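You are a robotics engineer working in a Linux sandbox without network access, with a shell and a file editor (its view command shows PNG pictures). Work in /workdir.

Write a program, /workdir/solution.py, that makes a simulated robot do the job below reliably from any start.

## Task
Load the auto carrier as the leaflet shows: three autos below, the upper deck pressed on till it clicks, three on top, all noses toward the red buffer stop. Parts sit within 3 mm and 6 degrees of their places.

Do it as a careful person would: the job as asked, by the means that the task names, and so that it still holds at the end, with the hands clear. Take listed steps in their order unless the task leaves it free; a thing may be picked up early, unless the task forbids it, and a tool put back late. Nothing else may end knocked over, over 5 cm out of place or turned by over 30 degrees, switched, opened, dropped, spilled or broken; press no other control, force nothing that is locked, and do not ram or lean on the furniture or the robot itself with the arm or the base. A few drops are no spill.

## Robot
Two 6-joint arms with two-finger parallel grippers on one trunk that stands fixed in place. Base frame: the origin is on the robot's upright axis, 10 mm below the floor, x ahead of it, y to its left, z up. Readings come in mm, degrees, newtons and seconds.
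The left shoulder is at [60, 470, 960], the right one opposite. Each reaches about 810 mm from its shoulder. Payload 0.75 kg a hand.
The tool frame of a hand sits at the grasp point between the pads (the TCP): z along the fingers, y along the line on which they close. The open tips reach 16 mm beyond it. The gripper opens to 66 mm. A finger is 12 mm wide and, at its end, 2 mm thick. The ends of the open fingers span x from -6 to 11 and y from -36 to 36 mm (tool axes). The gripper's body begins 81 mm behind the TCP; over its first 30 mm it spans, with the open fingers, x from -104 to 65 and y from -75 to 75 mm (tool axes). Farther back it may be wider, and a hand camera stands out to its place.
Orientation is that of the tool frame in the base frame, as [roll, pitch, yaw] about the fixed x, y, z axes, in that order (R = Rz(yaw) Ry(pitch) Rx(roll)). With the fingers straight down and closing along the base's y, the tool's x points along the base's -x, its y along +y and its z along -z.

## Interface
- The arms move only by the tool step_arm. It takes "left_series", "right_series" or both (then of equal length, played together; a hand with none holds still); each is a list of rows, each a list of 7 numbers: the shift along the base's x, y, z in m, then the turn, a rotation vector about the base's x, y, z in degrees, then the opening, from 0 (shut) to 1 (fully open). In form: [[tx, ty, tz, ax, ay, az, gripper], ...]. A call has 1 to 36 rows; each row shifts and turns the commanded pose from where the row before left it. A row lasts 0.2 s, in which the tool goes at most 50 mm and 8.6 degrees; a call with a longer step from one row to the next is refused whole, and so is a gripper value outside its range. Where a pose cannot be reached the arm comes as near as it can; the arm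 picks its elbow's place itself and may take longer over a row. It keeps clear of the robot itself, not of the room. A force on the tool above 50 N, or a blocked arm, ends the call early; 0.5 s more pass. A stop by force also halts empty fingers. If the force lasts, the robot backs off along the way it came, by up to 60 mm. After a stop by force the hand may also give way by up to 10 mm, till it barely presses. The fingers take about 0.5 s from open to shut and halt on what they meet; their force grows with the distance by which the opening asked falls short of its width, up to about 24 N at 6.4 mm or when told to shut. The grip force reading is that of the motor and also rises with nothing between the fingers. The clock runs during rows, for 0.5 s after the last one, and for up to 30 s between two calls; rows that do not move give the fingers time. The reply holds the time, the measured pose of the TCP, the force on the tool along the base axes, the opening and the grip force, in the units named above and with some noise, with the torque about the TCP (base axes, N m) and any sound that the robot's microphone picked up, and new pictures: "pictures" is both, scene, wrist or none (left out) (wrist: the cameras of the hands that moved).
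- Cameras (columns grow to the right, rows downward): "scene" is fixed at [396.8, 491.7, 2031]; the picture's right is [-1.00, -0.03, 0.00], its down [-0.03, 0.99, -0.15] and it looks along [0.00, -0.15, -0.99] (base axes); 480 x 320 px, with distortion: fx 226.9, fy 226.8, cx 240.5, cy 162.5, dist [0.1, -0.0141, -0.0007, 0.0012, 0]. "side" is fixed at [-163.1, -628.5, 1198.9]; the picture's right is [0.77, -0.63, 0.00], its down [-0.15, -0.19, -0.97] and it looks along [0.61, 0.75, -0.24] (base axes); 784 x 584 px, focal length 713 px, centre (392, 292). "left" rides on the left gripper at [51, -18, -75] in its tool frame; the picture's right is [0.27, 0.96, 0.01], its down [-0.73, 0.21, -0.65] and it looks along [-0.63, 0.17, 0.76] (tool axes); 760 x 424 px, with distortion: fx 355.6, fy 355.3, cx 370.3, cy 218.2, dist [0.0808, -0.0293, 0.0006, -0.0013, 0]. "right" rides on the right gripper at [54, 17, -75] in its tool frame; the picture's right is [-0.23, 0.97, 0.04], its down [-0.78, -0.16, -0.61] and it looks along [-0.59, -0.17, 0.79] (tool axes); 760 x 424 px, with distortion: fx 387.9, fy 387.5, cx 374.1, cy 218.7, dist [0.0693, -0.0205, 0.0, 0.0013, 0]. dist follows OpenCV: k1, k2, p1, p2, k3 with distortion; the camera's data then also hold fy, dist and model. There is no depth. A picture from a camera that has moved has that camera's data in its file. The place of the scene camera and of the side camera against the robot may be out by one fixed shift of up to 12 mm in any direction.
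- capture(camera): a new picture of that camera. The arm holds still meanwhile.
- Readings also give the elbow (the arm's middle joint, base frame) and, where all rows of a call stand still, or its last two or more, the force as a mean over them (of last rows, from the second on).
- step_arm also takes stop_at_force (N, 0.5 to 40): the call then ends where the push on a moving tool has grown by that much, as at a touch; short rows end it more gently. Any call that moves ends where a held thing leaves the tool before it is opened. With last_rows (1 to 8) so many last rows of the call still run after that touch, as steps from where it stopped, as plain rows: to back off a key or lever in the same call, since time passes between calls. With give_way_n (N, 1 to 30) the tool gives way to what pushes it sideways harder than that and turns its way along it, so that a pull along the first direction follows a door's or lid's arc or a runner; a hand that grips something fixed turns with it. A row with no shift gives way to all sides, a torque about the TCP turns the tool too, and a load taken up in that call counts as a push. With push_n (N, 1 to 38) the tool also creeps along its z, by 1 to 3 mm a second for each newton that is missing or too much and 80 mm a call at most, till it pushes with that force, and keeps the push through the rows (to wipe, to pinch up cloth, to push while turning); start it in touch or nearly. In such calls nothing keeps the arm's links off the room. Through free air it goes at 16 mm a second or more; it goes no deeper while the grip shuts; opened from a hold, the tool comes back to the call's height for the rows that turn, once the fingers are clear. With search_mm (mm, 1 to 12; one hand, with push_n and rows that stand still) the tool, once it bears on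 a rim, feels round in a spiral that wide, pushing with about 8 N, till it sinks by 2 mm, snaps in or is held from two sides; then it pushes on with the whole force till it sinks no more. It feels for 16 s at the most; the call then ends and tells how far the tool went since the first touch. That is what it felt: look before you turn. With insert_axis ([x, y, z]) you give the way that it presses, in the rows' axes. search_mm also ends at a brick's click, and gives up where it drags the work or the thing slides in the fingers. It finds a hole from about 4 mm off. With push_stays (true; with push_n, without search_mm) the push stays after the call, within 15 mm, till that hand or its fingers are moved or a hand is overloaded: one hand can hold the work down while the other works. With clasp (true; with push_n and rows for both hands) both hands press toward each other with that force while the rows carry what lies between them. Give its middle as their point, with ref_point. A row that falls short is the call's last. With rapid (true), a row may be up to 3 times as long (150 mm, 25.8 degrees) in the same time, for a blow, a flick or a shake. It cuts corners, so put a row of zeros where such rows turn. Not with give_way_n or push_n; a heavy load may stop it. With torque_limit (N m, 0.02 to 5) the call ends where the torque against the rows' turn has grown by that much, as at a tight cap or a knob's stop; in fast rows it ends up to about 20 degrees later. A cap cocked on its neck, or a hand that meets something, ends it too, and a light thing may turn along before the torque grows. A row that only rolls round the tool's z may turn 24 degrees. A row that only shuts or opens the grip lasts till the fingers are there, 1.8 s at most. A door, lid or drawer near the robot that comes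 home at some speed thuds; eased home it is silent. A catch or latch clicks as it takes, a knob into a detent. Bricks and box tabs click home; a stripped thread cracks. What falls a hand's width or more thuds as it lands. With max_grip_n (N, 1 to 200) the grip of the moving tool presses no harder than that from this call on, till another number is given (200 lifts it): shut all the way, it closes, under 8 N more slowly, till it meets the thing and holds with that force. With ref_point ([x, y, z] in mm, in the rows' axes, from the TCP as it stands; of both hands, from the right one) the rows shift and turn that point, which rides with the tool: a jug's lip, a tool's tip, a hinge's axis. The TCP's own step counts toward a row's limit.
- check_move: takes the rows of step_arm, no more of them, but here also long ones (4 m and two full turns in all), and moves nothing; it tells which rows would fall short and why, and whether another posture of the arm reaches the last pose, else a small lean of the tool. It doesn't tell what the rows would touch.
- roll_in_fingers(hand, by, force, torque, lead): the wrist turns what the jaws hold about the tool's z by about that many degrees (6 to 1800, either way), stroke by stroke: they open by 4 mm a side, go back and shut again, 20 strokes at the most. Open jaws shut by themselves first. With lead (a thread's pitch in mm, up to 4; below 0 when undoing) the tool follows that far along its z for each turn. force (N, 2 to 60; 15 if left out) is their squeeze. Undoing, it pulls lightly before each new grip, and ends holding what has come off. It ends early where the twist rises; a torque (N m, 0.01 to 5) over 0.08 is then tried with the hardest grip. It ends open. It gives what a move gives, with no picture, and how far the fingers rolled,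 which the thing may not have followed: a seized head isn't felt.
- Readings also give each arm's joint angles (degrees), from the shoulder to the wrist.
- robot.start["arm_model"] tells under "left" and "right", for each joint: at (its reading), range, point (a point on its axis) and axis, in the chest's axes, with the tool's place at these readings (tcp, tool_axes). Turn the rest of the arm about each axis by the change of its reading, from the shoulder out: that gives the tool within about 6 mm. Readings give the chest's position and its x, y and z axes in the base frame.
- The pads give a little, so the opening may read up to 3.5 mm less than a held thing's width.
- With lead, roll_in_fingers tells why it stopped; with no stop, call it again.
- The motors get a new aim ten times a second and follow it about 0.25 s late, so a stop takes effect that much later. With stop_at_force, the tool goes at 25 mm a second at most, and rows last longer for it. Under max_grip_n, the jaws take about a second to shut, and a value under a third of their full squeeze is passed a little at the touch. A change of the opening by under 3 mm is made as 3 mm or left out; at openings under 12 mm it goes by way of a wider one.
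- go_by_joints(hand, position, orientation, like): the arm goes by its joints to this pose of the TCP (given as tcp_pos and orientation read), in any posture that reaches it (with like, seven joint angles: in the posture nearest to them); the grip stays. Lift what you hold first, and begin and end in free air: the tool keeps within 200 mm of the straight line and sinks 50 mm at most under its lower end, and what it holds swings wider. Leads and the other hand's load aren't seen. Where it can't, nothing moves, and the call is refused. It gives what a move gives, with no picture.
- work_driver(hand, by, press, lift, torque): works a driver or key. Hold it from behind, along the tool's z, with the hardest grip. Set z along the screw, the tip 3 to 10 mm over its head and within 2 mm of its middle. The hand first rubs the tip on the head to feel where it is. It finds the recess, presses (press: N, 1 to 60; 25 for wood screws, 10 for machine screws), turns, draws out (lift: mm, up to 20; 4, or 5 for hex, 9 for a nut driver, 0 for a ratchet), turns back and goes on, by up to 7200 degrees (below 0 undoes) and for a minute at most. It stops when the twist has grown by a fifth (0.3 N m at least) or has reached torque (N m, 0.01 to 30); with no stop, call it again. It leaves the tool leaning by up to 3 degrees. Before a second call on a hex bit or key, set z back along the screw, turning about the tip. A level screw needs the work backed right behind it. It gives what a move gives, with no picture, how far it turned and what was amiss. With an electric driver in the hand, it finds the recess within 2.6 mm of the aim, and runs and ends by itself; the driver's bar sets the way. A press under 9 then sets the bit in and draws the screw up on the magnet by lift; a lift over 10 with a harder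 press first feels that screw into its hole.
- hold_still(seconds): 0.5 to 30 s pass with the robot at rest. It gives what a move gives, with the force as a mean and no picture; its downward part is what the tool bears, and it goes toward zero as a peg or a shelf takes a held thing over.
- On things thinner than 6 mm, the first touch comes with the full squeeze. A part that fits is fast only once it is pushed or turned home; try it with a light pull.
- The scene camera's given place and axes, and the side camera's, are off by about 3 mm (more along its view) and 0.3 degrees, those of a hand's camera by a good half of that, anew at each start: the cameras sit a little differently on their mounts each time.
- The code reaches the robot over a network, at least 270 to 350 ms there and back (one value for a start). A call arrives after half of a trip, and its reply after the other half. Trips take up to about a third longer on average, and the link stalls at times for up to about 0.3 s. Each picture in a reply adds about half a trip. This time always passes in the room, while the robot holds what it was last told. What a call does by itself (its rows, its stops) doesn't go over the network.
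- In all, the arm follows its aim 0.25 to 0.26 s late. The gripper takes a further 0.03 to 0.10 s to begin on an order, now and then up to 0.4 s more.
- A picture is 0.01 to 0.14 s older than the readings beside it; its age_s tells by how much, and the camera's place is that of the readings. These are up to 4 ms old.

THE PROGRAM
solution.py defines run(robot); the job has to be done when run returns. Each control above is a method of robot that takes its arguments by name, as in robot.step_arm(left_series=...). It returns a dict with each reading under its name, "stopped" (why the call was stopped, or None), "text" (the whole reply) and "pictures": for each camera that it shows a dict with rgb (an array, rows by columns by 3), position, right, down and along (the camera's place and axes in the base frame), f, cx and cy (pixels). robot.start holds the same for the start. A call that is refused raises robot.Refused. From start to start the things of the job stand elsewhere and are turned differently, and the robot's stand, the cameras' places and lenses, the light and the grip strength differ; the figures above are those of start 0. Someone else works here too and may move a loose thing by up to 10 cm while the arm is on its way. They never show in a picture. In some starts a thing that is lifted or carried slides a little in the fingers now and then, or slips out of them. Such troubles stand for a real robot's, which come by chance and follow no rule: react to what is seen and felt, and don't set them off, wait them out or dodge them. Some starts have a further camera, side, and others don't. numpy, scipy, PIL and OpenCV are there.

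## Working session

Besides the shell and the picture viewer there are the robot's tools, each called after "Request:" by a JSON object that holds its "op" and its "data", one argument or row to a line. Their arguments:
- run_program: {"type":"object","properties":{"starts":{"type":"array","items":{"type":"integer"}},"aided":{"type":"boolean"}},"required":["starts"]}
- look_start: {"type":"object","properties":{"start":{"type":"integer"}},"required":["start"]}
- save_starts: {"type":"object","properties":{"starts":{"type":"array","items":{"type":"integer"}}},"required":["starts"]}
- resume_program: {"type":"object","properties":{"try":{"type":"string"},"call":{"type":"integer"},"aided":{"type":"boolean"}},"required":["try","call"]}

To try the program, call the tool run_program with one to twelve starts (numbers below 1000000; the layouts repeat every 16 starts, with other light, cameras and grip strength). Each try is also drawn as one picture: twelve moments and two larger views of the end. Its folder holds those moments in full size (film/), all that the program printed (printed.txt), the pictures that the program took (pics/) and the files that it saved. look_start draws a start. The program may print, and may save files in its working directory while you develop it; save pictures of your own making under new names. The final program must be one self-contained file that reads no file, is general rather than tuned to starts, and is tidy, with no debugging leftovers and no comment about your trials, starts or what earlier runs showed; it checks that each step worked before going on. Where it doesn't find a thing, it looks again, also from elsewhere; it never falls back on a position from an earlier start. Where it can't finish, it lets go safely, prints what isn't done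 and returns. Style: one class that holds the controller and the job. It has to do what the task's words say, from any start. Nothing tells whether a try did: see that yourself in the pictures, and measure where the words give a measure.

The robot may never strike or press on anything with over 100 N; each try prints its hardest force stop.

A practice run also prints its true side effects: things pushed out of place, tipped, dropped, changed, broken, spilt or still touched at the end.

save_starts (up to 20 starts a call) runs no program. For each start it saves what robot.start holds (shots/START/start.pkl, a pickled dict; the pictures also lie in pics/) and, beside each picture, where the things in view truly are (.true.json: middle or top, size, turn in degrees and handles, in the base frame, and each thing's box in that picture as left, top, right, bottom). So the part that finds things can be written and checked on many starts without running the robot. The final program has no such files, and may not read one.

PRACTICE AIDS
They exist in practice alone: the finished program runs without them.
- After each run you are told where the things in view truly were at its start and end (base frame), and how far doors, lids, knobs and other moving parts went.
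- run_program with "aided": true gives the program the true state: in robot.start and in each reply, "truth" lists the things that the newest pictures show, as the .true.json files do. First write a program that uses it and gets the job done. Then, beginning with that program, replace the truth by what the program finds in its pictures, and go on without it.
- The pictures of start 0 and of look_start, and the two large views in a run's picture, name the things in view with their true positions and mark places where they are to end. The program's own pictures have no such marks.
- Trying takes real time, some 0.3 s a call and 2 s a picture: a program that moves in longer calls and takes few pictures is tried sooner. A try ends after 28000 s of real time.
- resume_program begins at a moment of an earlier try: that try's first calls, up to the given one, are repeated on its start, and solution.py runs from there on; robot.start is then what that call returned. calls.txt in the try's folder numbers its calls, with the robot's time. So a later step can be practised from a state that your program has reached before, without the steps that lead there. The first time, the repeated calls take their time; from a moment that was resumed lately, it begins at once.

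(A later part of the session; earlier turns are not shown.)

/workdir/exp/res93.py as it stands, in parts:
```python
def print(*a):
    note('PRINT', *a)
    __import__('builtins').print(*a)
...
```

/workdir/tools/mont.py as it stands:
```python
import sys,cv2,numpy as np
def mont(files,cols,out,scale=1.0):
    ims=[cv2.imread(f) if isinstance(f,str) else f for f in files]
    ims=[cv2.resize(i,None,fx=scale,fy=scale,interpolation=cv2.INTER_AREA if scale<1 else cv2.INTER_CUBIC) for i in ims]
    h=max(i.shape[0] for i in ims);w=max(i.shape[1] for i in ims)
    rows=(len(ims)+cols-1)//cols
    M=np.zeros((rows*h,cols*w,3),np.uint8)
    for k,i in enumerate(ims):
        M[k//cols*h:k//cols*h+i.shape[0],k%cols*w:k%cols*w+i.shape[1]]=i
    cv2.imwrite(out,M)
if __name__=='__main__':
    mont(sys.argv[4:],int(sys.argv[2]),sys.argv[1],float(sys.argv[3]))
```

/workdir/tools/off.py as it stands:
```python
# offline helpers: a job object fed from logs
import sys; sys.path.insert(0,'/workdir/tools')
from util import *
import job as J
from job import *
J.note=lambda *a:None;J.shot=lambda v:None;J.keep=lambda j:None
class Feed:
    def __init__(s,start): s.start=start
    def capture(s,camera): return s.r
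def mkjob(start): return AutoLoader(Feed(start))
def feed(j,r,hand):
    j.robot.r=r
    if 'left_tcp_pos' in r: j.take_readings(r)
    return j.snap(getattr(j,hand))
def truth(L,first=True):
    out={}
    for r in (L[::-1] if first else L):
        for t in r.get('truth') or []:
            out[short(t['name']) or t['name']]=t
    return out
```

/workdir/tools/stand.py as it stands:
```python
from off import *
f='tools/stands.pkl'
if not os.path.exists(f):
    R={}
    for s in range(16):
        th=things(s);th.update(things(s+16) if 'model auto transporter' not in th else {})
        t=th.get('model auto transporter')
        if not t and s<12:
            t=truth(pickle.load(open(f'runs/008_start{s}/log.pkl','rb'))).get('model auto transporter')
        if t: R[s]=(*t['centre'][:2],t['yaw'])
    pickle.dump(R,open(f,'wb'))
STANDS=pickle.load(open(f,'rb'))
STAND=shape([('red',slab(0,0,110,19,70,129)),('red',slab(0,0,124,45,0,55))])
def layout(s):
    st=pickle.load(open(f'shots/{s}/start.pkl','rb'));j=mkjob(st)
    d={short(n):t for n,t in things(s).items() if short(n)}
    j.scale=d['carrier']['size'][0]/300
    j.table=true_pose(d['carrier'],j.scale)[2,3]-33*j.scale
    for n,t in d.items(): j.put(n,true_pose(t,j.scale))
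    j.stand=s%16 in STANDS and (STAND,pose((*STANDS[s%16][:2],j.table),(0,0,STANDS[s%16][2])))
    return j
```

View /workdir/view/a.png

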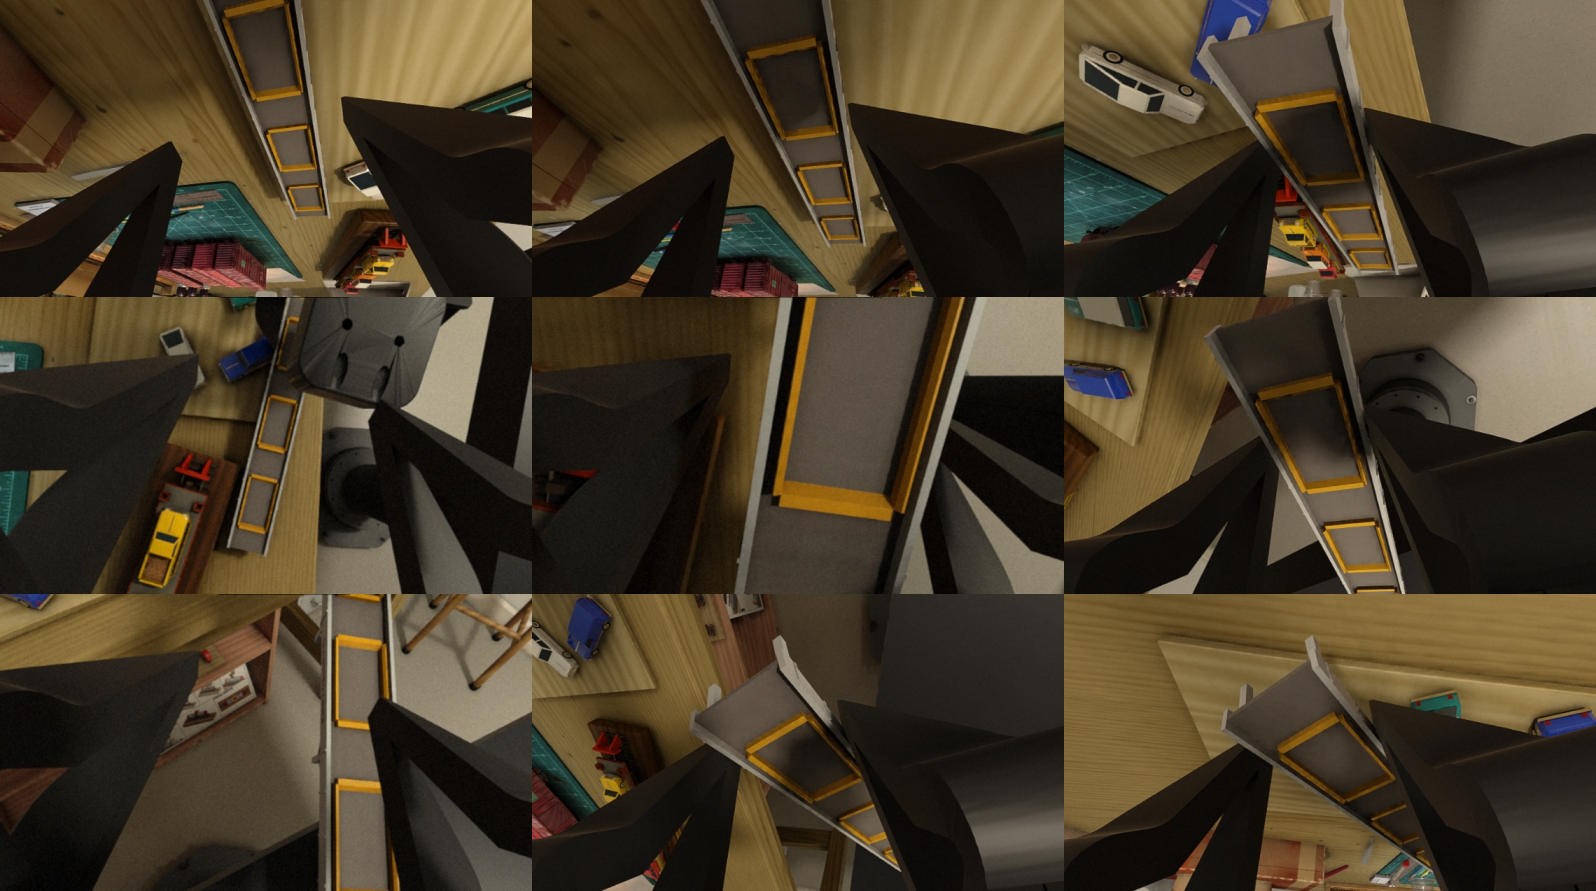

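View /workdir/view/b.png

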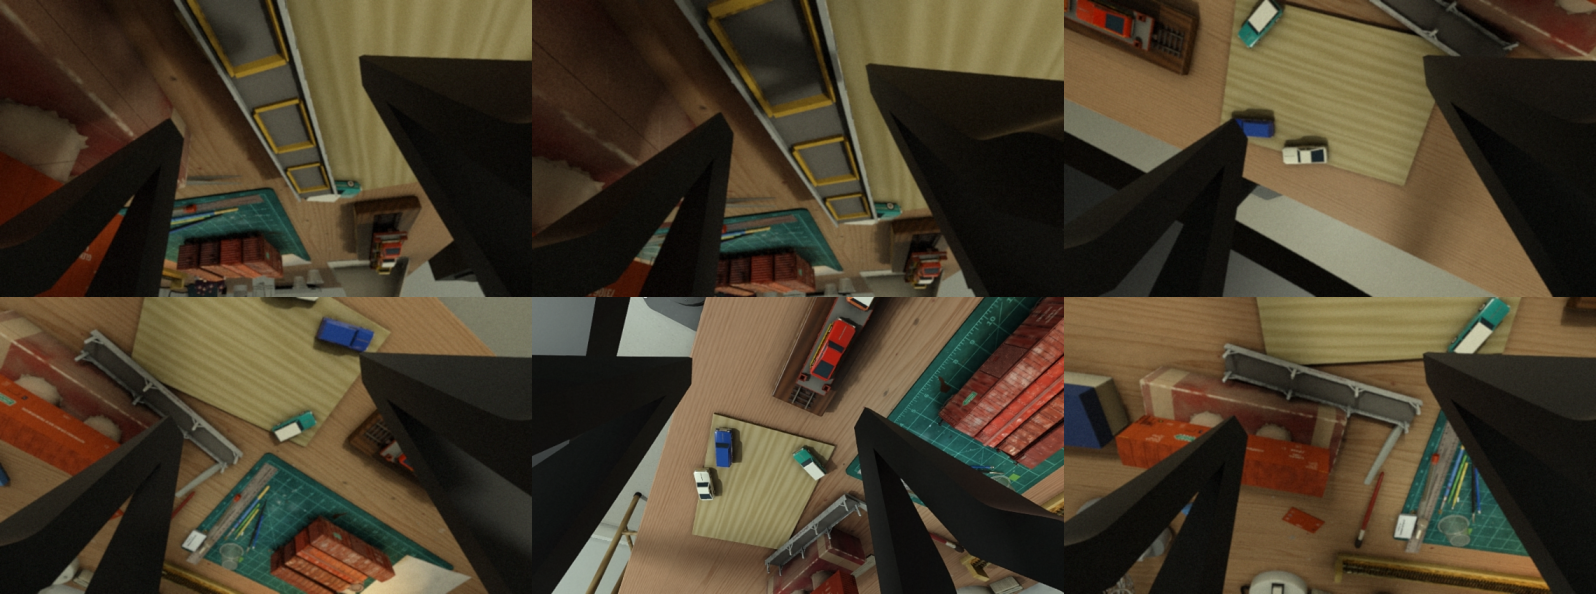

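```bash
cd /workdir && cp -r dev dev_031 && cp solution.py dev_031/solution_031.py && cat > solution.py <<'EOF'
def run(robot):
    print(robot.start["text"])
EOF
for r in runs/027_start96 runs/031_start105; do echo $r; cat $r/printed.txt; ls $r/pics | grep png | tr '\n' ' '; echo; done
```

```text
runs/027_start96
Setback: the teal wagon is not where it was.
Setback: the deck is not where it was.
Setback: the deck is not where it was.
The carrier is loaded.
000_left.png 000_right.png 000_scene.png 000_side.png 003_left.png 006_left.png 010_left.png 013_left.png 016_left.png 019_left.png 023_right.png 026_right.png 029_right.png 032_right.png 037_left.png 039_left.png 047_left.png 051_left.png 055_left.png 061_left.png 065_right.png 068_right.png 071_right.png 075_right.png 077_right.png 086_right.png 096_left.png 098_left.png 104_left.png 107_left.png 113_left.png 116_right.png 119_right.png 121_right.png 128_right.png 137_left.png 139_left.png 145_left.png 149_left.png 154_left.png 156_left.png 158_left.png 162_right.png 164_right.png 169_right.png 173_left.png 175_left.png 177_left.png 179_left.png 189_left.png 193_left.png 195_left.png 200_left.png 204_left.png 210_left.png 213_right.png 217_right.png 219_right.png 226_right.png 234_left.png 237_left.png 243_left.png 247_left.png 253_left.png 255_left.png 257_left.png 262_left.png 266_left.png 268_left.png 274_left.png 276_left.png 278_left.png 287_left.png 291_left.png 296_left.png 298_left.png 300_left.png 
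runs/031_start105
Setback: the yellow pickup is not where it was.
Setback: the deck is not where it was.
Setback: the deck is not where it was.
The carrier is loaded.
000_left.png 000_right.png 000_scene.png 000_side.png 003_left.png 006_left.png 010_left.png 013_left.png 016_left.png 019_left.png 023_right.png 026_right.png 029_right.png 033_right.png 036_right.png 039_right.png 041_right.png 049_right.png 061_left.png 063_left.png 069_left.png 073_left.png 079_left.png 083_right.png 087_right.png 089_right.png 095_right.png 105_left.png 107_left.png 113_left.png 119_left.png 123_left.png 128_left.png 132_right.png 135_right.png 139_left.png 141_left.png 147_left.png 151_left.png 157_left.png 159_left.png 161_left.png 165_right.png 167_right.png 172_right.png 176_left.png 178_left.png 181_left.png 183_left.png 192_left.png 198_left.png 205_left.png 208_left.png 217_left.png 220_right.png 223_right.png 226_right.png 232_right.png 241_left.png 243_left.png 248_left.png 251_left.png 258_left.png 263_left.png 266_left.png 272_left.png 277_left.png 280_left.png 282_left.png 287_left.png 290_left.png 294_left.png 299_left.png 302_left.png 304_left.png 310_left.png 314_left.png 320_left.png 322_left.png 324_left.png 
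```

Request:
{"op": "resume_program", "data": {
  "try": "031_start114",
  "call": 175,
  "aided": true
}}

```text
start 114: the program ran to its end; ended at 408 s after 0 calls; force stops 0; side effects: carrier deck is still touched; picture: runs/032_start114/film.png
truly, at the start (base frame, mm): auto carrier middle [468.0, 168.0, 822.0], turned -94.0 degrees; red model coupe middle [519.0, -277.0, 816.0], turned 179.0 degrees; orange model wagon middle [510.0, -186.0, 816.0], turned 113.0 degrees; yellow model pickup middle [460.0, -230.0, 816.0], turned 111.0 degrees; blue model van middle [439.0, -89.0, 816.0], turned 43.0 degrees; white model coupe middle [501.0, -71.0, 816.0], turned 129.0 degrees; teal model wagon middle [449.0, -159.0, 816.0], turned 37.0 degrees; upper deck middle [572.0, -147.0, 821.0], turned 100.0 degrees; sliding door of the long model boxcar middle [639.0, 190.0, 834.0], slid to 0.0 (shut 0.0, open 24.0); long model boxcar middle [654.0, 193.0, 830.0], turned -79.0 degrees; brake end truck of the long model boxcar middle [642.0, 255.0, 811.0], turned to -0.0 degrees (shut -15.0, open 15.0); plain end truck of the long model boxcar middle [667.0, 131.0, 811.0], turned to 0.0 degrees (shut -15.0, open 15.0); roofwalk model boxcar middle [693.0, 185.0, 831.0], turned -79.0 degrees; board of autos middle [511.0, -157.0, 805.0], turned -80.0 degrees
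truly, at the end (base frame, mm): auto carrier middle [468.0, 168.0, 822.0], turned -94.0 degrees; red model coupe middle [473.0, 241.0, 846.0], turned -93.0 degrees; orange model wagon middle [468.0, 167.0, 846.0], turned -93.0 degrees; yellow model pickup middle [463.0, 94.0, 846.0], turned -94.0 degrees; blue model van middle [437.0, -87.0, 816.0], turned 42.0 degrees; white model coupe middle [499.0, -69.0, 816.0], turned 129.0 degrees; teal model wagon middle [447.0, -157.0, 816.0], turned 37.0 degrees; upper deck middle [397.0, -28.0, 820.0], turned 90.0 degrees; board of autos middle [507.0, -154.0, 805.0], turned -81.0 degrees; tweezer leg middle [728.0, -82.0, 806.0], turned to -0.0 degrees (shut 0.0, open 3.0); sliding door of the long model boxcar middle [639.0, 190.0, 834.0], slid to 0.0 (shut 0.0, open 24.0); outer plain end wheelset of the long model boxcar middle [668.0, 122.0, 810.0], turned to 0.0 degrees (shut 0.0, open 360.0); plain end truck of the long model boxcar middle [667.0, 131.0, 811.0], turned to 0.0 degrees (shut -15.0, open 15.0); inner plain end wheelset of the long model boxcar middle [665.0, 140.0, 810.0], turned to 0.0 degrees (shut 0.0, open 360.0); long model boxcar middle [654.0, 193.0, 830.0], turned -79.0 degrees; rod tube stopper middle [741.0, -16.0, 810.0], turned 84.0 degrees
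truly, parts that move: sliding door of the long model boxcar slides from 0 (shut) to 24 (open) mm: 0 at the start, 0 to 0 on the way, 0 at the end; brake end truck of the long model boxcar turns from -15 (shut) to 15 (open) degrees: -0 at the start, -0 to -0 on the way, -0 at the end; plain end truck of the long model boxcar turns from -15 (shut) to 15 (open) degrees: 0 at the start, 0 to 0 on the way, 0 at the end; tweezer leg turns from 0 (shut) to 3 (open) degrees: -0 at the start, -0 to -0 on the way, -0 at the end; outer plain end wheelset of the long model boxcar turns from 0 (shut) to 360 (open) degrees: 0 at the start, 0 to 0 on the way, 0 at the end; inner plain end wheelset of the long model boxcar turns from 0 (shut) to 360 (open) degrees: 0 at the start, 0 to 0 on the way, 0 at the end
time_s: 407.5
left_tcp_pos: [408.0, 1.1, 991.8]
left_orientation: [-179.2, -43.5, -88.0]
left_ft_force: [-5.0, 8.0, 36.7]
left_wrist_torque: [-0.31, 0.77, -0.29]
left_gripper_width: 66.0
left_finger_force: 0.1
left_joint angles: [44.2, 25.5, 0.0, 77.7, 38.4, 48.8, 117.8]
left_elbow: [190.8, 341.8, 1205.0]
right_tcp_pos: [398.7, -105.9, 839.9]
right_orientation: [-176.5, 14.6, -90.7]
right_ft_force: [1.8, -7.3, -23.1]
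right_wrist_torque: [-1.39, -0.2, -0.34]
right_gripper_width: 35.0
right_finger_force: 15.4
right_joint angles: [43.9, 29.2, 0.0, 93.0, 11.0, 45.5, -51.8]
right_elbow: [202.9, -332.1, 1193.0]
left joints allow a turn about the tool's z of: [290.0, -50.0]
chest position: [0.1, -0.0, 960.1]
chest axes: [[1.0, 0.0, 0.0], [0.0, 1.0, 0.0], [0.0, 0.0, 1.0]]
```

```bash
cd /workdir && P=runs/027_start96/pics && Q=runs/031_start105/pics && python3 tools/mont.py view/a.png 4 0.5 $P/173_left.png $P/175_left.png $P/177_left.png $P/179_left.png $Q/176_left.png $Q/178_left.png $Q/181_left.png $Q/183_left.png
```

```text
(no output)
```

View /workdir/view/a.png

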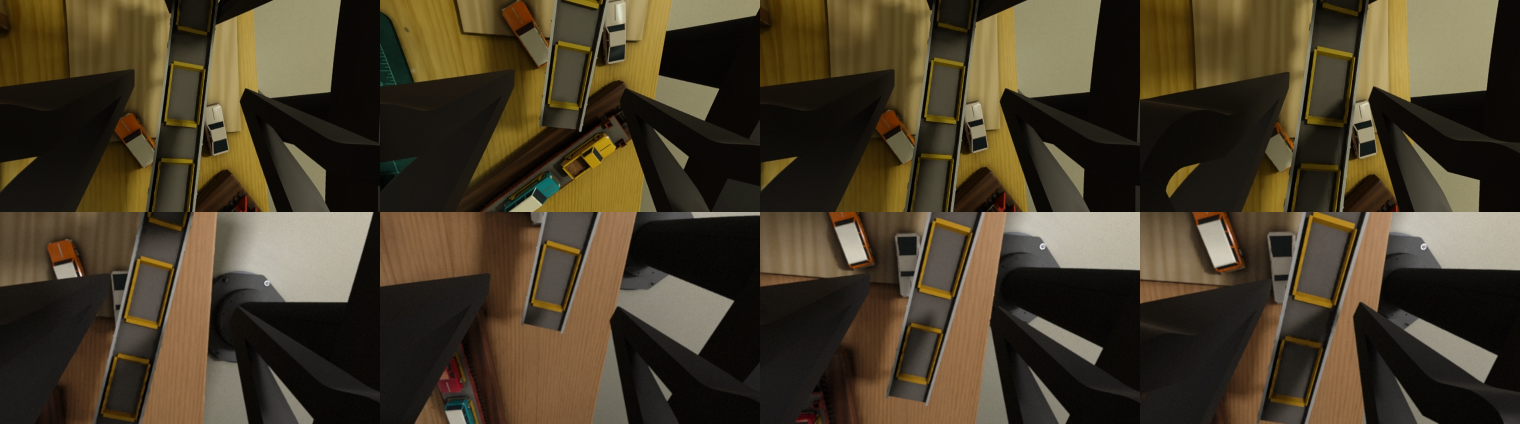

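View /workdir/runs/032_start114/film.png

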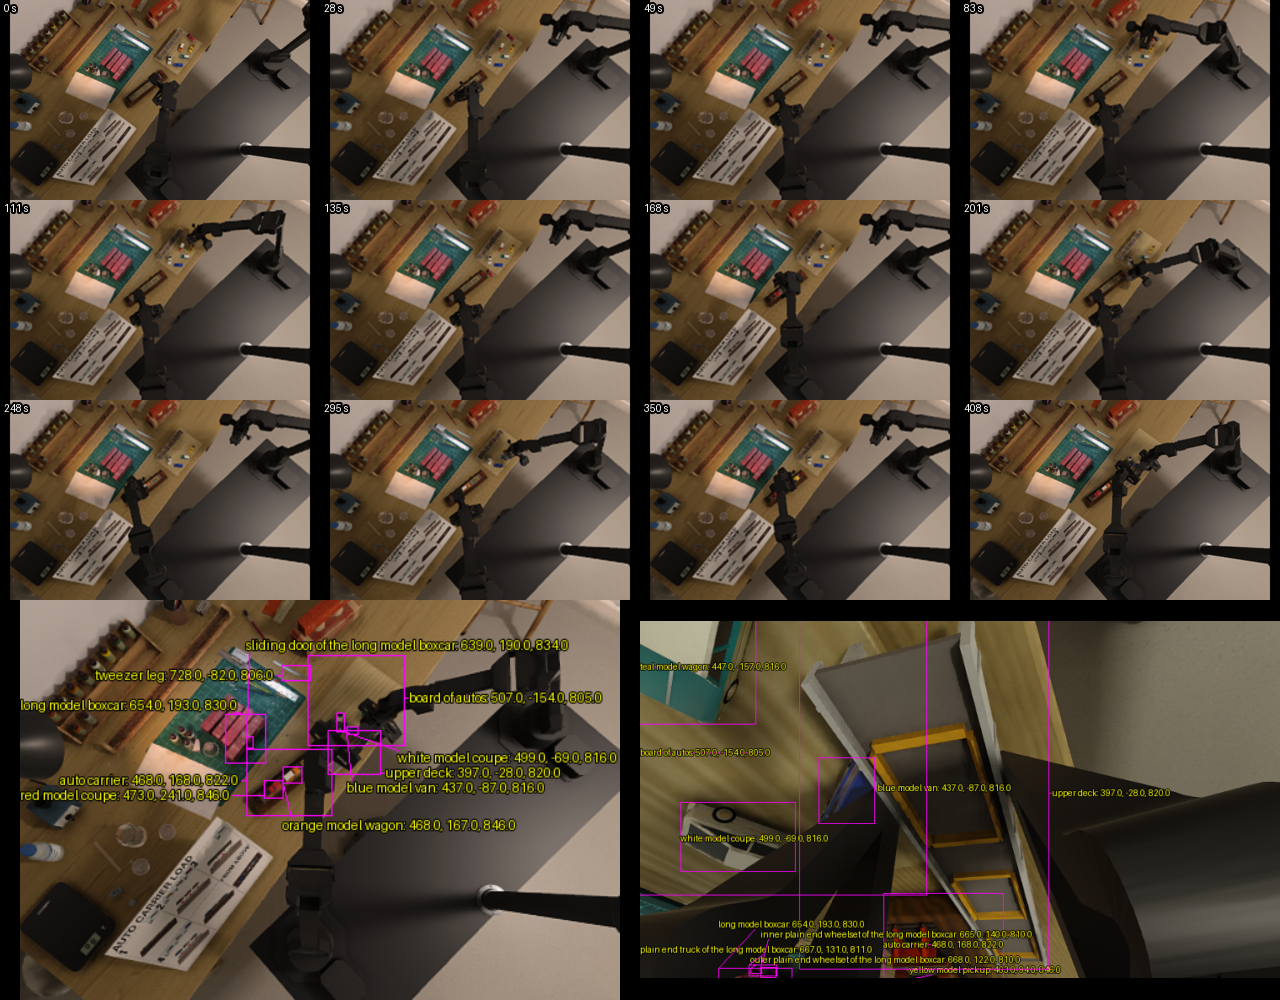

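Request:
{"op": "resume_program", "data": {
  "try": "031_start111",
  "call": 175
}}

```text
start 111: the program ran to its end; ended at 401 s after 0 calls; force stops 0; side effects: the hand isn't clear of auto teal; picture: runs/033_start111/film.png
truly, at the start (base frame, mm): auto carrier middle [543.0, 137.0, 813.0], turned 21.0 degrees; red model coupe middle [455.0, -123.0, 806.0], turned 95.0 degrees; teal model wagon middle [409.0, -15.0, 806.0], turned 23.0 degrees; yellow model pickup middle [380.0, -133.0, 806.0], turned 78.0 degrees; blue model van middle [488.0, -17.0, 806.0], turned -157.0 degrees; white model coupe middle [424.0, -213.0, 806.0], turned -82.0 degrees; orange model wagon middle [371.0, -204.0, 806.0], turned 71.0 degrees; upper deck middle [514.0, -156.0, 810.0], turned -114.0 degrees; board of autos middle [449.0, -136.0, 795.0], turned -107.0 degrees; model auto transporter middle [620.0, -263.0, 890.0], turned -114.0 degrees
truly, at the end (base frame, mm): auto carrier middle [553.0, 126.0, 813.0], turned 20.0 degrees; red model coupe middle [486.0, 102.0, 835.0], turned 19.0 degrees; teal model wagon middle [552.0, 127.0, 836.0], turned 19.0 degrees; yellow model pickup middle [619.0, 151.0, 837.0], turned 19.0 degrees; blue model van middle [489.0, -17.0, 806.0], turned -157.0 degrees; white model coupe middle [424.0, -213.0, 806.0], turned -82.0 degrees; orange model wagon middle [371.0, -204.0, 806.0], turned 71.0 degrees; upper deck middle [553.0, 126.0, 841.0], turned 20.0 degrees; sliding door of the long model boxcar middle [709.0, 152.0, 824.0], slid to 0.0 (shut 0.0, open 24.0); plain end truck of the long model boxcar middle [710.0, 87.0, 801.0], turned to 4.7 degrees (shut -15.0, open 15.0); long model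 boxcar middle [724.0, 149.0, 820.0], turned -103.0 degrees; roofwalk model boxcar middle [752.0, 128.0, 820.0], turned -103.0 degrees; brake end truck of the long model boxcar middle [738.0, 210.0, 801.0], turned to 14.6 degrees (shut -15.0, open 15.0); heavily chipped model boxcar middle [788.0, 121.0, 820.0], turned -104.0 degrees; green craft mat middle [801.0, 123.0, 793.0], turned -104.0 degrees; rod tube stopper middle [708.0, -73.0, 800.0], turned -9.0 degrees
truly, parts that move: sliding door of the long model boxcar slides from 0 (shut) to 24 (open) mm: -0 at the start, -0 to -0 on the way, 0 at the end; plain end truck of the long model boxcar turns from -15 (shut) to 15 (open) degrees: 0 at the start, 0 to 4.7 on the way, 4.7 at the end; brake end truck of the long model boxcar turns from -15 (shut) to 15 (open) degrees: -0 at the start, -0 to 14.6 on the way, 14.6 at the end; tweezer leg turns from 0 (shut) to 3 (open) degrees: -0 at the start, -0 to -0 on the way, -0 at the end
time_s: 401.3
left_tcp_pos: [540.2, 130.1, 867.7]
left_orientation: [172.5, 0.6, 23.7]
left_ft_force: [-6.0, 2.8, -2.8]
left_wrist_torque: [-0.08, -0.07, 0.07]
left_gripper_width: 0.0
left_finger_force: 4.7
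left_joint angles: [33.8, 50.6, 0.0, 46.8, 4.6, 76.6, -123.4]
left_elbow: [284.0, 319.9, 1103.9]
right_tcp_pos: [295.6, -325.3, 1058.9]
right_orientation: [-177.7, 1.3, -157.2]
right_ft_force: [4.5, 2.4, 1.6]
right_wrist_torque: [0.08, -0.05, 0.11]
right_gripper_width: 42.2
right_finger_force: 0.1
right_joint angles: [33.4, -16.2, 0.0, 107.3, -2.5, 88.0, 10.6]
right_elbow: [38.0, -483.9, 1264.9]
left joints allow a turn about the tool's z of: [50.0, -290.0]
chest position: [-0.2, -0.0, 959.9]
chest axes: [[1.0, 0.0, 0.0], [0.0, 1.0, 0.0], [0.0, 0.0, 1.0]]
```

```bash
cd /workdir && cat tools/logs.py tools/p5.py tools/fake.py; ls runs | tr '\n' ' ' | cut -c1-3000
```

```text
import pickle,cv2,numpy as np
def load(d):
    L=pickle.load(open(d+'/log.pkl','rb'))
    for r in L:
        for v in r.get('pictures',{}).values():
            if v['rgb'].ndim<3: v['rgb']=np.ascontiguousarray(cv2.imdecode(v['rgb'],1)[...,::-1])
    return L
# dry runs of the whole job (ideal arms and sight) on synthetic layouts
import sys; sys.path.insert(0,'/workdir/tools')
from stand import *
import time,traceback
J.traceback=traceback;J.print=lambda *a:None
def dry(seed):
    rng=np.random.default_rng(seed);s=rng.integers(16);j=layout(s);b=things(s)['board of autos']
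    B0=pose((*b['centre'][:2],0),(0,0,b['yaw']));P0={n:t.pose for n,t in j.things.items()}
    while True:
        cx,cy=rng.uniform(385,560),rng.uniform(120,380);w=rng.uniform(-17,17);d=rng.uniform(280,440)
        bx=cx+d*np.sin(np.radians(w))+rng.uniform(-50,30)
        if not 380<bx<570: continue
        B=pose((bx,cy-d*np.cos(np.radians(w)),0),(0,0,-90+w+rng.uniform(-8,8)))
        if not -200<B[1,3]<-15: continue
        for n,T in P0.items(): j.put(n,B@inv(B0)@T)
        j.put('carrier',pose((cx,cy,P0['carrier'][2,3]),(0,0,rng.uniform(-180,180))))
        if j.room(j.bulk('carrier'),j.things['carrier'].pose,'carrier')>25: break
    C=j.things['carrier'].pose;D=j.things['deck'].pose
    j.ground=ConvexHull(j.spots(*j.things)[:,:2]).equations
    j.fixtures["clutter"] = CLUTTER, facing(j.things["deck"].pose, turn(z=90))
    v=develop(j.robot.start['pictures']['left']);v.clear[:]=0;v.pose=true_camera(j.left,j.left.joints)[0];v.fits=[]
    out=[]
    def drive(arm,*goals,pace=0,free=True,swing=60):
        for g in goals:
            q=posture(arm,g)
            if q is None or np.abs(q-arm.joints).max()>swing: raise RuntimeError(f'{arm.hand} does not reach '+'<'.join(f.name for f in traceback.extract_stack()[-2:-5:-1]))
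            arm.joints=q
        if arm.held: j.put(arm.held,j.tool(arm)@arm.hold)
        else: arm.width=arm.opening
        return {'stopped':None}
    def send(arm,steps,**k):
        if 'push_n' in k: j.clicked=True;j.put('deck',j.things['deck'].pose@shift(z=-1.3))
    def sight(view,name,radius=0):
        if name not in j.things: j.put(name,j.last_seen[name])
        t=j.things[name];t.sightings.append(Record(eye=t.pose[:3,3]+(0,0,100)));return t.pose
    pick,place,set_down=j.pick,j.place,j.set_down
    def pk(arm,name,job):
        out.append('%s:%s%s'%(arm.hand[0],name[:3],'(%d)'%job.cost if job.cost>9 else ''));j.w=job.width-1;pick(arm,name,job)
    def so(arm,o): arm.opening=o;arm.width=o or j.w
    def pl(arm,h):
        n=arm.held;place(arm,h);j.put(n,j.things[j.base(n)].pose@j.seat(n)@shift(z=1.3*(n=='deck')))
    def sd(arm,spot):
        n=arm.held;set_down(arm,spot);j.put(n,pose((*spot[:2,3],j.table+3),(0,0,heading(spot))))
    def nt(*a):
        if a[0]=='SETBACK': out.append('!'+str(a[1])[-70:])
    J.note=nt
    j.drive,j.send,j.sight,j.pick,j.set_opening,j.place,j.set_down=drive,send,sight,pk,so,pl,sd
    j.snap=lambda a:v;j.check_hold=lambda v:None;j.survey_table=lambda:None
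    j.read_leaflet=lambda:['red','orange','yellow','blue','white','teal']
    for a in j.arms: a.joints=posture(a,PARKED[a.hand])
    j.robot.Refused=ZeroDivisionError;j.last_seen=dict(P0)
    j.work()
    o=[x for i,x in enumerate(out) if x not in out[:i] or x[0]!='!']
    print(seed,'OK' if len(j.loaded)==7 else 'FAIL','C %d %d %d D %d %d %d'%(*C[:2,3],heading(C),*D[:2,3],heading(D)),' '.join(o[:22]),flush=True)
    return j
if __name__=='__main__':
    for s in eval(sys.argv[1]): dry(s)
# dry run of solution.py against an ideal arm that shows the start pictures
import sys,pickle,os; sys.path[:0]=['/workdir']
import solution as S, numpy as np
from scipy.spatial.transform import Rotation
class Fake:
    Refused=ValueError
    def __init__(s,st):
        s.start=pickle.load(open(f'/workdir/shots/{st}/start.pkl','rb'));s.a={h:S.new_arm(h,s.start) for h in('left','right')};s.r=dict(s.start,pictures={},stopped=None)
    def step_arm(s,**kw):
        for h,a in s.a.items():
            for r in kw.get(h+'_series',[]):
                assert np.linalg.norm(r[:3])<=.05 and np.linalg.norm(r[3:6])<=8.6
                a.command=S.moved(a.command,np.r_[np.array(r[:3])*1000,r[3:6]]);a.joints=S.backward(a,a.command,a.joints)
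                s.r.update({h+'_tcp_pos':a.command[:3,3].tolist(),h+'_orientation':Rotation.from_matrix(a.command[:3,:3]).as_euler('xyz',True).tolist(),h+'_joint angles':np.insert(a.joints,2,0).tolist(),h+'_gripper_width':r[6]*66})
        return dict(s.r)
    def capture(s,camera):
        a=s.a[camera];T=a.command@a.mount
        return dict(pictures={camera:dict(s.start['pictures'][camera],position=T[:3,3],right=T[:3,0],down=T[:3,1],along=T[:3,2])})
os.chdir('/tmp');S.run(Fake(int(sys.argv[1])));print(open('notes.txt').read()[-3000:])
003_start0 004_start0 004_start17 005_start0 006_start0 008_start0 008_start1 008_start10 008_start11 008_start2 008_start3 008_start4 008_start5 008_start6 008_start7 008_start8 008_start9 009_start0 009_start6 010_start0 010_start1 010_start6 011_start0 011_start1 011_start3 012_start0 012_start1 012_start3 013_start1 014_start1 015_start0 016_start32 016_start34 016_start35 016_start36 016_start39 016_start42 017_start32 017_start33 017_start35 017_start37 017_start38 017_start39 017_start40 017_start42 018_start33 018_start35 018_start37 018_start38 018_start39 018_start40 018_start41 018_start43 019_start44 019_start45 019_start46 019_start47 019_start48 019_start49 019_start50 019_start51 019_start52 019_start53 019_start54 019_start56 020_start53 020_start55 020_start57 020_start58 020_start59 020_start60 020_start61 020_start62 020_start63 020_start64 020_start65 020_start66 021_start55 021_start57 021_start60 021_start62 022_start57 022_start60 022_start61 022_start62 023_start67 023_start68 023_start69 023_start70 023_start71 023_start72 023_start73 023_start74 023_start75 023_start76 023_start77 023_start78 024_start79 024_start80 024_start81 024_start82 024_start83 024_start84 024_start85 024_start86 024_start87 024_start88 024_start89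 024_start90 025_start10 025_start19 025_start3 025_start5 025_start6 025_start9 026_start10 026_start3 026_start5 026_start9 027_start100 027_start101 027_start102 027_start91 027_start92 027_start93 027_start94 027_start95 027_start96 027_start97 027_start98 027_start99 029_start100 029_start91 029_start93 029_start97 030_start93 031_start103 031_start104 031_start105 031_start106 031_start107 031_start108 031_start109 031_start110 031_start111 031_start112 031_start113 031_start114 032_start114 033_start111 
```

Request:
{"op": "resume_program", "data": {
  "try": "031_start104",
  "call": 152
}}

```text
start 104: the program ran to its end; ended at 371 s after 0 calls; force stops 0; side effects: none; picture: runs/034_start104/film.png
truly, at the start (base frame, mm): auto carrier middle [393.0, 156.0, 827.0], turned 97.0 degrees; red model coupe middle [424.0, -280.0, 820.0], turned 97.0 degrees; orange model wagon middle [447.0, -172.0, 820.0], turned 125.0 degrees; yellow model pickup middle [468.0, -263.0, 820.0], turned 99.0 degrees; blue model van middle [356.0, -119.0, 820.0], turned 114.0 degrees; white model coupe middle [358.0, -202.0, 820.0], turned 121.0 degrees; teal model wagon middle [482.0, -77.0, 820.0], turned 161.0 degrees; upper deck middle [517.0, -227.0, 826.0], turned -81.0 degrees; board of autos middle [440.0, -189.0, 809.0], turned -76.0 degrees; sliding door of the long model boxcar middle [577.0, 170.0, 839.0], slid to -0.0 (shut 0.0, open 25.0); long model boxcar middle [593.0, 172.0, 835.0], turned -85.0 degrees; plain end truck of the long model boxcar middle [599.0, 106.0, 815.0], turned to 0.0 degrees (shut -15.0, open 15.0); brake end truck of the long model boxcar middle [587.0, 237.0, 815.0], turned to -0.0 degrees (shut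 -15.0, open 15.0); roofwalk model boxcar middle [631.0, 160.0, 836.0], turned -85.0 degrees; model auto transporter middle [641.0, -309.0, 902.0], turned -90.0 degrees; tweezer leg middle [645.0, -114.0, 811.0], turned to -0.0 degrees (shut 0.0, open 3.0)
truly, at the end (base frame, mm): 
truly, parts that move: sliding door of the long model boxcar slides from 0 (shut) to 25 (open) mm: -0 at the start, -0 to -0 on the way, -0 at the end; plain end truck of the long model boxcar turns from -15 (shut) to 15 (open) degrees: 0 at the start, 0 to 0 on the way, 0 at the end; brake end truck of the long model boxcar turns from -15 (shut) to 15 (open) degrees: -0 at the start, -0 to -0 on the way, -0 at the end; tweezer leg turns from 0 (shut) to 3 (open) degrees: -0 at the start, -0 to -0 on the way, -0 at the end
time_s: 370.5
left_tcp_pos: [292.3, 303.3, 1117.2]
left_orientation: [-179.7, -1.2, 162.0]
left_ft_force: [1.4, -2.5, 1.5]
left_wrist_torque: [0.1, 0.08, 0.03]
left_gripper_width: 66.0
left_finger_force: 0.1
left_joint angles: [35.2, -12.4, 0.0, 92.6, 0.7, 100.9, 17.3]
left_elbow: [55.0, 473.9, 1265.9]
right_tcp_pos: [472.7, -240.9, 907.4]
right_orientation: [-176.4, 24.6, -84.0]
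right_ft_force: [0.8, 0.2, -0.2]
right_wrist_torque: [-0.01, 0.11, 0.02]
right_gripper_width: 0.0
right_finger_force: 0.1
right_joint angles: [19.6, 21.1, 0.0, 94.6, 27.4, 57.6, -89.2]
right_elbow: [213.9, -415.1, 1219.0]
right joints allow a turn about the tool's z of: [260.0, -80.0]
chest position: [0.0, -0.1, 960.0]
chest axes: [[1.0, 0.0, 0.0], [0.0, 1.0, 0.0], [0.0, 0.0, 1.0]]
stopped in row 5 (right hand): the held thing left the tool; the commanded pose is now the measured one
```

```bash
cd /workdir && for r in runs/023_start* runs/020_start* runs/019_start*; do echo -n "$(basename $r) "; grep -h -A1 " push " $r/notes.txt | grep -v text | tail -2 | cut -c1-110 | tr '\n' '|'; echo; done 2>/dev/null | head -40; cat tools/util.py | head -40; cat tools/stand.py
```

```text
023_start67 181 push 23 [ 6.61 -2.16 -2.31 -0.64 -2.07 -0.15]|182 drive left 5 [513.49 286.89 896.2 ] err [-0.45  0.2  -2.2  -0.05 -0.13  0.07]|
023_start68 139 push 23 [ 0.75 -0.64 -1.74 -0.06 -0.21 -0.13]|140 drive left 4 [411.14 278.21 894.32] err [ 0.77 -1.    8.13 -0.23 -0.16 -0.  ]|
023_start69 146 push 8 [ 0.72 -1.38 -1.25 -0.15 -0.18  0.02]|147 drive left 4 [473.36 219.96 905.81] err [ 0.49 -0.88  1.29  0.03  0.06  0.06]|
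023_start70 175 push 23 [ 0.48 -0.55 -1.59  0.02 -0.86 -0.33]|176 drive left 4 [412.53 366.44 901.19] err [-0.85 -0.81  9.66  0.18 -0.18 -0.16]|
023_start71 195 push 23 [ 3.59 -2.49 -0.69 -0.51 -1.08  0.28]|196 drive left 4 [443.86 217.45 896.22] err [ 0.01 -0.43  3.69  0.07 -0.1   0.2 ]|
023_start72 187 push 30 [-0.09 -1.52 -1.33 -0.66 -0.51  0.15]|188 drive left 4 [394.33 154.67 912.22] err [ 0.33 -0.95  6.39 -0.16 -0.45 -0.01]|
023_start73 180 push 23 [ 0.4   0.29 -1.17 -0.24 -0.69  0.18]|181 drive left 4 [481.98 255.68 891.2 ] err [ 1.   -0.91  2.93 -0.1  -0.05 -0.16]|
023_start74 215 push 23 [ 3.35 -1.79 -1.56 -0.69 -1.05  0.44]|216 drive left 4 [493.15 159.69 904.17] err [ 0.67  0.68 -1.94  0.03 -0.34  0.13]|
023_start75 151 push 30 [ 7.51 -3.02 -2.94 -0.71 -2.25 -0.07]|152 drive left 5 [435.95 283.85 902.46] err [-1.22  1.33  0.46  0.3  -0.06  0.01]|
023_start76 154 push 30 [ 1.36 -0.52 -1.82 -0.73 -1.27  0.06]|155 drive left 4 [493.31 176.99 903.82] err [-2.01  1.33 -2.06 -0.09 -0.23  0.13]|
023_start77 172 push 23 [ 2.15  0.58 -2.36 -0.25 -0.97  0.25]|173 drive left 5 [453.9  276.87 907.5 ] err [-0.54  1.59  6.74  0.01 -0.1   0.08]|
023_start78 190 push 16 [ 0.52 -0.49 -1.95 -0.35 -0.71 -0.18]|191 drive left 4 [462.31 223.94 907.51] err [-0.21  0.04  2.62 -0.03 -0.17 -0.3 ]|
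020_start53 153 push 8 [ 0.35 -1.21 -1.42 -0.36 -0.14 -0.07]|154 drive left 4 [474.96 220.61 907.43] err [ 0.44  0.53  2.41  0.09 -0.2  -0.23]|
020_start55 164 push 23 [ 2.33 -1.83 -2.53 -0.64 -0.88 -0.03]|165 drive left 5 [447.81 218.28 899.18] err [ 1.03 -0.23  2.   -0.08 -0.36  0.12]|
020_start57 187 push 8 [ 1.87  0.23 -2.3  -0.12 -0.42  0.02]|188 drive left 5 [481.09 255.81 895.43] err [ 0.73  0.03  2.29 -0.04 -0.29 -0.02]|
020_start58 195 push 30 [ 6.4  -4.73 -3.17 -1.38 -2.28 -0.06]|196 drive left 5 [494.29 158.04 907.62] err [ 0.6  -1.74 -7.32 -0.16 -0.13 -0.  ]|
020_start59 153 push 23 [ 6.05 -3.64 -4.12 -1.01 -1.67 -0.1 ]|154 drive left 5 [439.91 284.02 903.63] err [-0.95  1.09  1.18  0.15 -0.14  0.03]|
020_start60 163 push 16 [ 2.78 -0.23 -1.67 -0.28 -0.62  0.02]|164 drive left 4 [488.85 179.45 902.52] err [ 0.09  1.57  3.58 -0.04 -0.29  0.21]|
020_start61 189 push 8 [ 0.49 -0.41 -3.67 -0.09 -0.25  0.05]|190 drive left 5 [453.36 275.77 911.53] err [ 0.59 -0.23  0.82  0.02  0.02 -0.06]|
020_start62 201 push 23 [ 0.91 -0.09 -2.77 -0.38 -0.61 -0.01]|202 drive left 5 [463.06 226.17 908.21] err [-0.43  0.61  1.8   0.03 -0.07 -0.03]|
020_start63 176 push 30 [ 8.08 -6.34 -3.08 -1.38 -2.38 -0.22]|177 drive left 5 [535.37 140.29 897.44] err [ -0.11  -1.95 -15.95  -0.1   -0.54  -0.02]|
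020_start64 151 push 8 [ 0.97 -1.57 -2.73 -0.26 -0.12  0.12]|152 drive left 5 [455.29 221.51 924.  ] err [-0.13 -1.22  0.19 -0.15 -0.12 -0.02]|
020_start65 134 push 30 [ 1.74  0.9  -3.85 -0.32 -1.2   0.13]|135 drive left 5 [535.76 337.47 906.34] err [-0.22  0.75 -1.2  -0.16 -0.31  0.08]|
020_start66 203 push 23 [ 1.57 -0.46 -2.68 -0.66 -0.98 -0.01]|204 drive left 5 [471.52 170.14 905.89] err [ 0.15  0.13 -1.25 -0.26 -0.13 -0.03]|
019_start44 195 push 16 [ 0.44  1.3  -2.42 -0.03 -0.62  0.03]|196 drive left 5 [492.   177.96 902.74] err [-1.97  1.33 -1.48 -0.04 -0.1   0.1 ]|
019_start45 177 push 30 [ 3.35 -1.12 -5.12 -0.54 -1.34 -0.15]|178 drive left 5 [453.83 275.92 910.6 ] err [ 0.57  0.8   3.64  0.07 -0.23  0.02]|
019_start46 184 push 23 [ 2.66  0.03 -2.75 -0.14 -1.04  0.05]|185 drive left 5 [462.84 225.08 907.76] err [-0.38  1.24  2.85  0.09 -0.38  0.14]|
019_start47 168 push 16 [ 1.54 -2.16 -2.68 -0.18 -0.45 -0.11]|169 drive left 5 [536.16 140.8  899.36] err [ 0.36 -1.17  2.07 -0.31 -0.63 -0.02]|
019_start48 171 push 23 [ 1.67 -0.21 -2.92 -0.3  -0.78  0.21]|172 drive left 5 [450.1  216.51 925.99] err [-1.29 -0.18  4.01  0.07 -0.2  -0.16]|
019_start49 116 push 8 [ 1.83  0.07 -3.98 -0.13 -0.41  0.02]|117 drive left 5 [537.54 337.17 908.39] err [ 1.34  0.31 -2.02 -0.03 -0.23 -0.01]|
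019_start50 202 push 8 [-0.29 -0.31 -2.31 -0.36 -0.26  0.27]|203 drive left 5 [472.9  168.82 906.78] err [ 0.16 -0.66  1.81 -0.2   0.02  0.16]|
019_start51 200 push 16 [ 1.16  0.12 -3.53  0.16 -0.32 -0.06]|201 drive left 5 [512.38 281.87 898.35] err [-0.4   1.22  0.41  0.23 -0.2   0.12]|
019_start52 135 push 30 [ 1.77 -0.69 -2.94 -0.52 -0.67  0.07]|136 drive left 5 [411.86 276.81 892.7 ] err [0.73 0.53 8.85 0.07 0.19 0.11]|
019_start53 
019_start54 167 push 8 [ 0.87 -0.37 -2.39 -0.06 -0.28 -0.02]|168 drive left 5 [415.11 374.24 899.9 ] err [-0.59  0.24  4.58 -0.02 -0.22  0.02]|
019_start56 225 push 30 [ 2.25 -1.13 -2.62 -0.55 -0.69 -0.16]|226 drive left 5 [392.37 151.26 914.92] err [ 0.35 -1.59  4.94 -0.05  0.07  0.19]|
import sys,time,json,os,pickle,re,glob
sys.path[:0]=['/workdir/tools','/workdir/dev']
from models import *
from logs import load
from mont import mont
from lay import things
np.set_printoptions(suppress=True,precision=2,linewidth=220)
def short(n): return {'auto carrier':'carrier','upper deck':'deck'}.get(n, n.split()[0] if n.split()[0] in AUTOS and ' model ' in n else None)
def true_pose(t,s):
    n=short(t['name'])
    return shift(*t['centre'][:2],t['centre'][2]+{'carrier':12.5,'deck':-13}.get(n,-8.2)*s)@turn(z=t['yaw'])
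def cam_pose(c):
    T=np.eye(4);T[:3,:3]=Rotation.from_matrix(np.c_[c['right'],c['down'],c['along']]).as_matrix();T[:3,3]=c['position'];return T
def toolT(r,h):
    T=np.eye(4);T[:3,:3]=Rotation.from_euler('xyz',r[h+'_orientation'],degrees=True).as_matrix();T[:3,3]=r[h+'_tcp_pos'];return T
def draw(view,res,k=2,crop=True,gain=1.4):
    im=cv2.resize(np.clip(view.rgb[...,::-1]*gain,0,255).astype(np.uint8),None,fx=k,fy=k,interpolation=cv2.INTER_CUBIC)
    A=[]
    for r in (res if isinstance(res,list) else [res]):
        if not hasattr(r,'dbg'): continue
        e,m,aim,w,st,met=r.dbg
        px=(project(view,apply(r.pose,e.spots))+.5)*k-.5;A.append(px)
        for p,g in zip(px,met): cv2.circle(im,(int(round(p[0])),int(round(p[1]))),1 if k>1 else 0,(0,255,0) if g>.5 else (255,0,255),-1)
    if crop and A:
        A=np.vstack(A);a=np.maximum(A.min(0)-15,0).astype(int);b=(A.max(0)+15).astype(int);im=im[a[1]:b[1],a[0]:b[0]].copy()
    return im
def label(im,t):
    im=np.ascontiguousarray(im)
    for k,l in enumerate(str(t).split('\n')):
        cv2.putText(im,l,(4,16+16*k),0,.5,(0,0,0),3);cv2.putText(im,l,(4,16+16*k),0,.5,(255,255,255),1)
    return im
from off import *
f='tools/stands.pkl'
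if not os.path.exists(f):
    R={}
    for s in range(16):
        th=things(s);th.update(things(s+16) if 'model auto transporter' not in th else {})
        t=th.get('model auto transporter')
        if not t and s<12:
            t=truth(pickle.load(open(f'runs/008_start{s}/log.pkl','rb'))).get('model auto transporter')
        if t: R[s]=(*t['centre'][:2],t['yaw'])
    pickle.dump(R,open(f,'wb'))
STANDS=pickle.load(open(f,'rb'))
STAND=shape([('red',slab(0,0,110,19,70,129)),('red',slab(0,0,124,45,0,55))])
def layout(s):
    st=pickle.load(open(f'shots/{s}/start.pkl','rb'));j=mkjob(st)
    d={short(n):t for n,t in things(s).items() if short(n)}
    j.scale=d['carrier']['size'][0]/300
    j.table=true_pose(d['carrier'],j.scale)[2,3]-33*j.scale
    for n,t in d.items(): j.put(n,true_pose(t,j.scale))
    j.stand=s%16 in STANDS and (STAND,pose((*STANDS[s%16][:2],j.table),(0,0,STANDS[s%16][2])))
    return j
```

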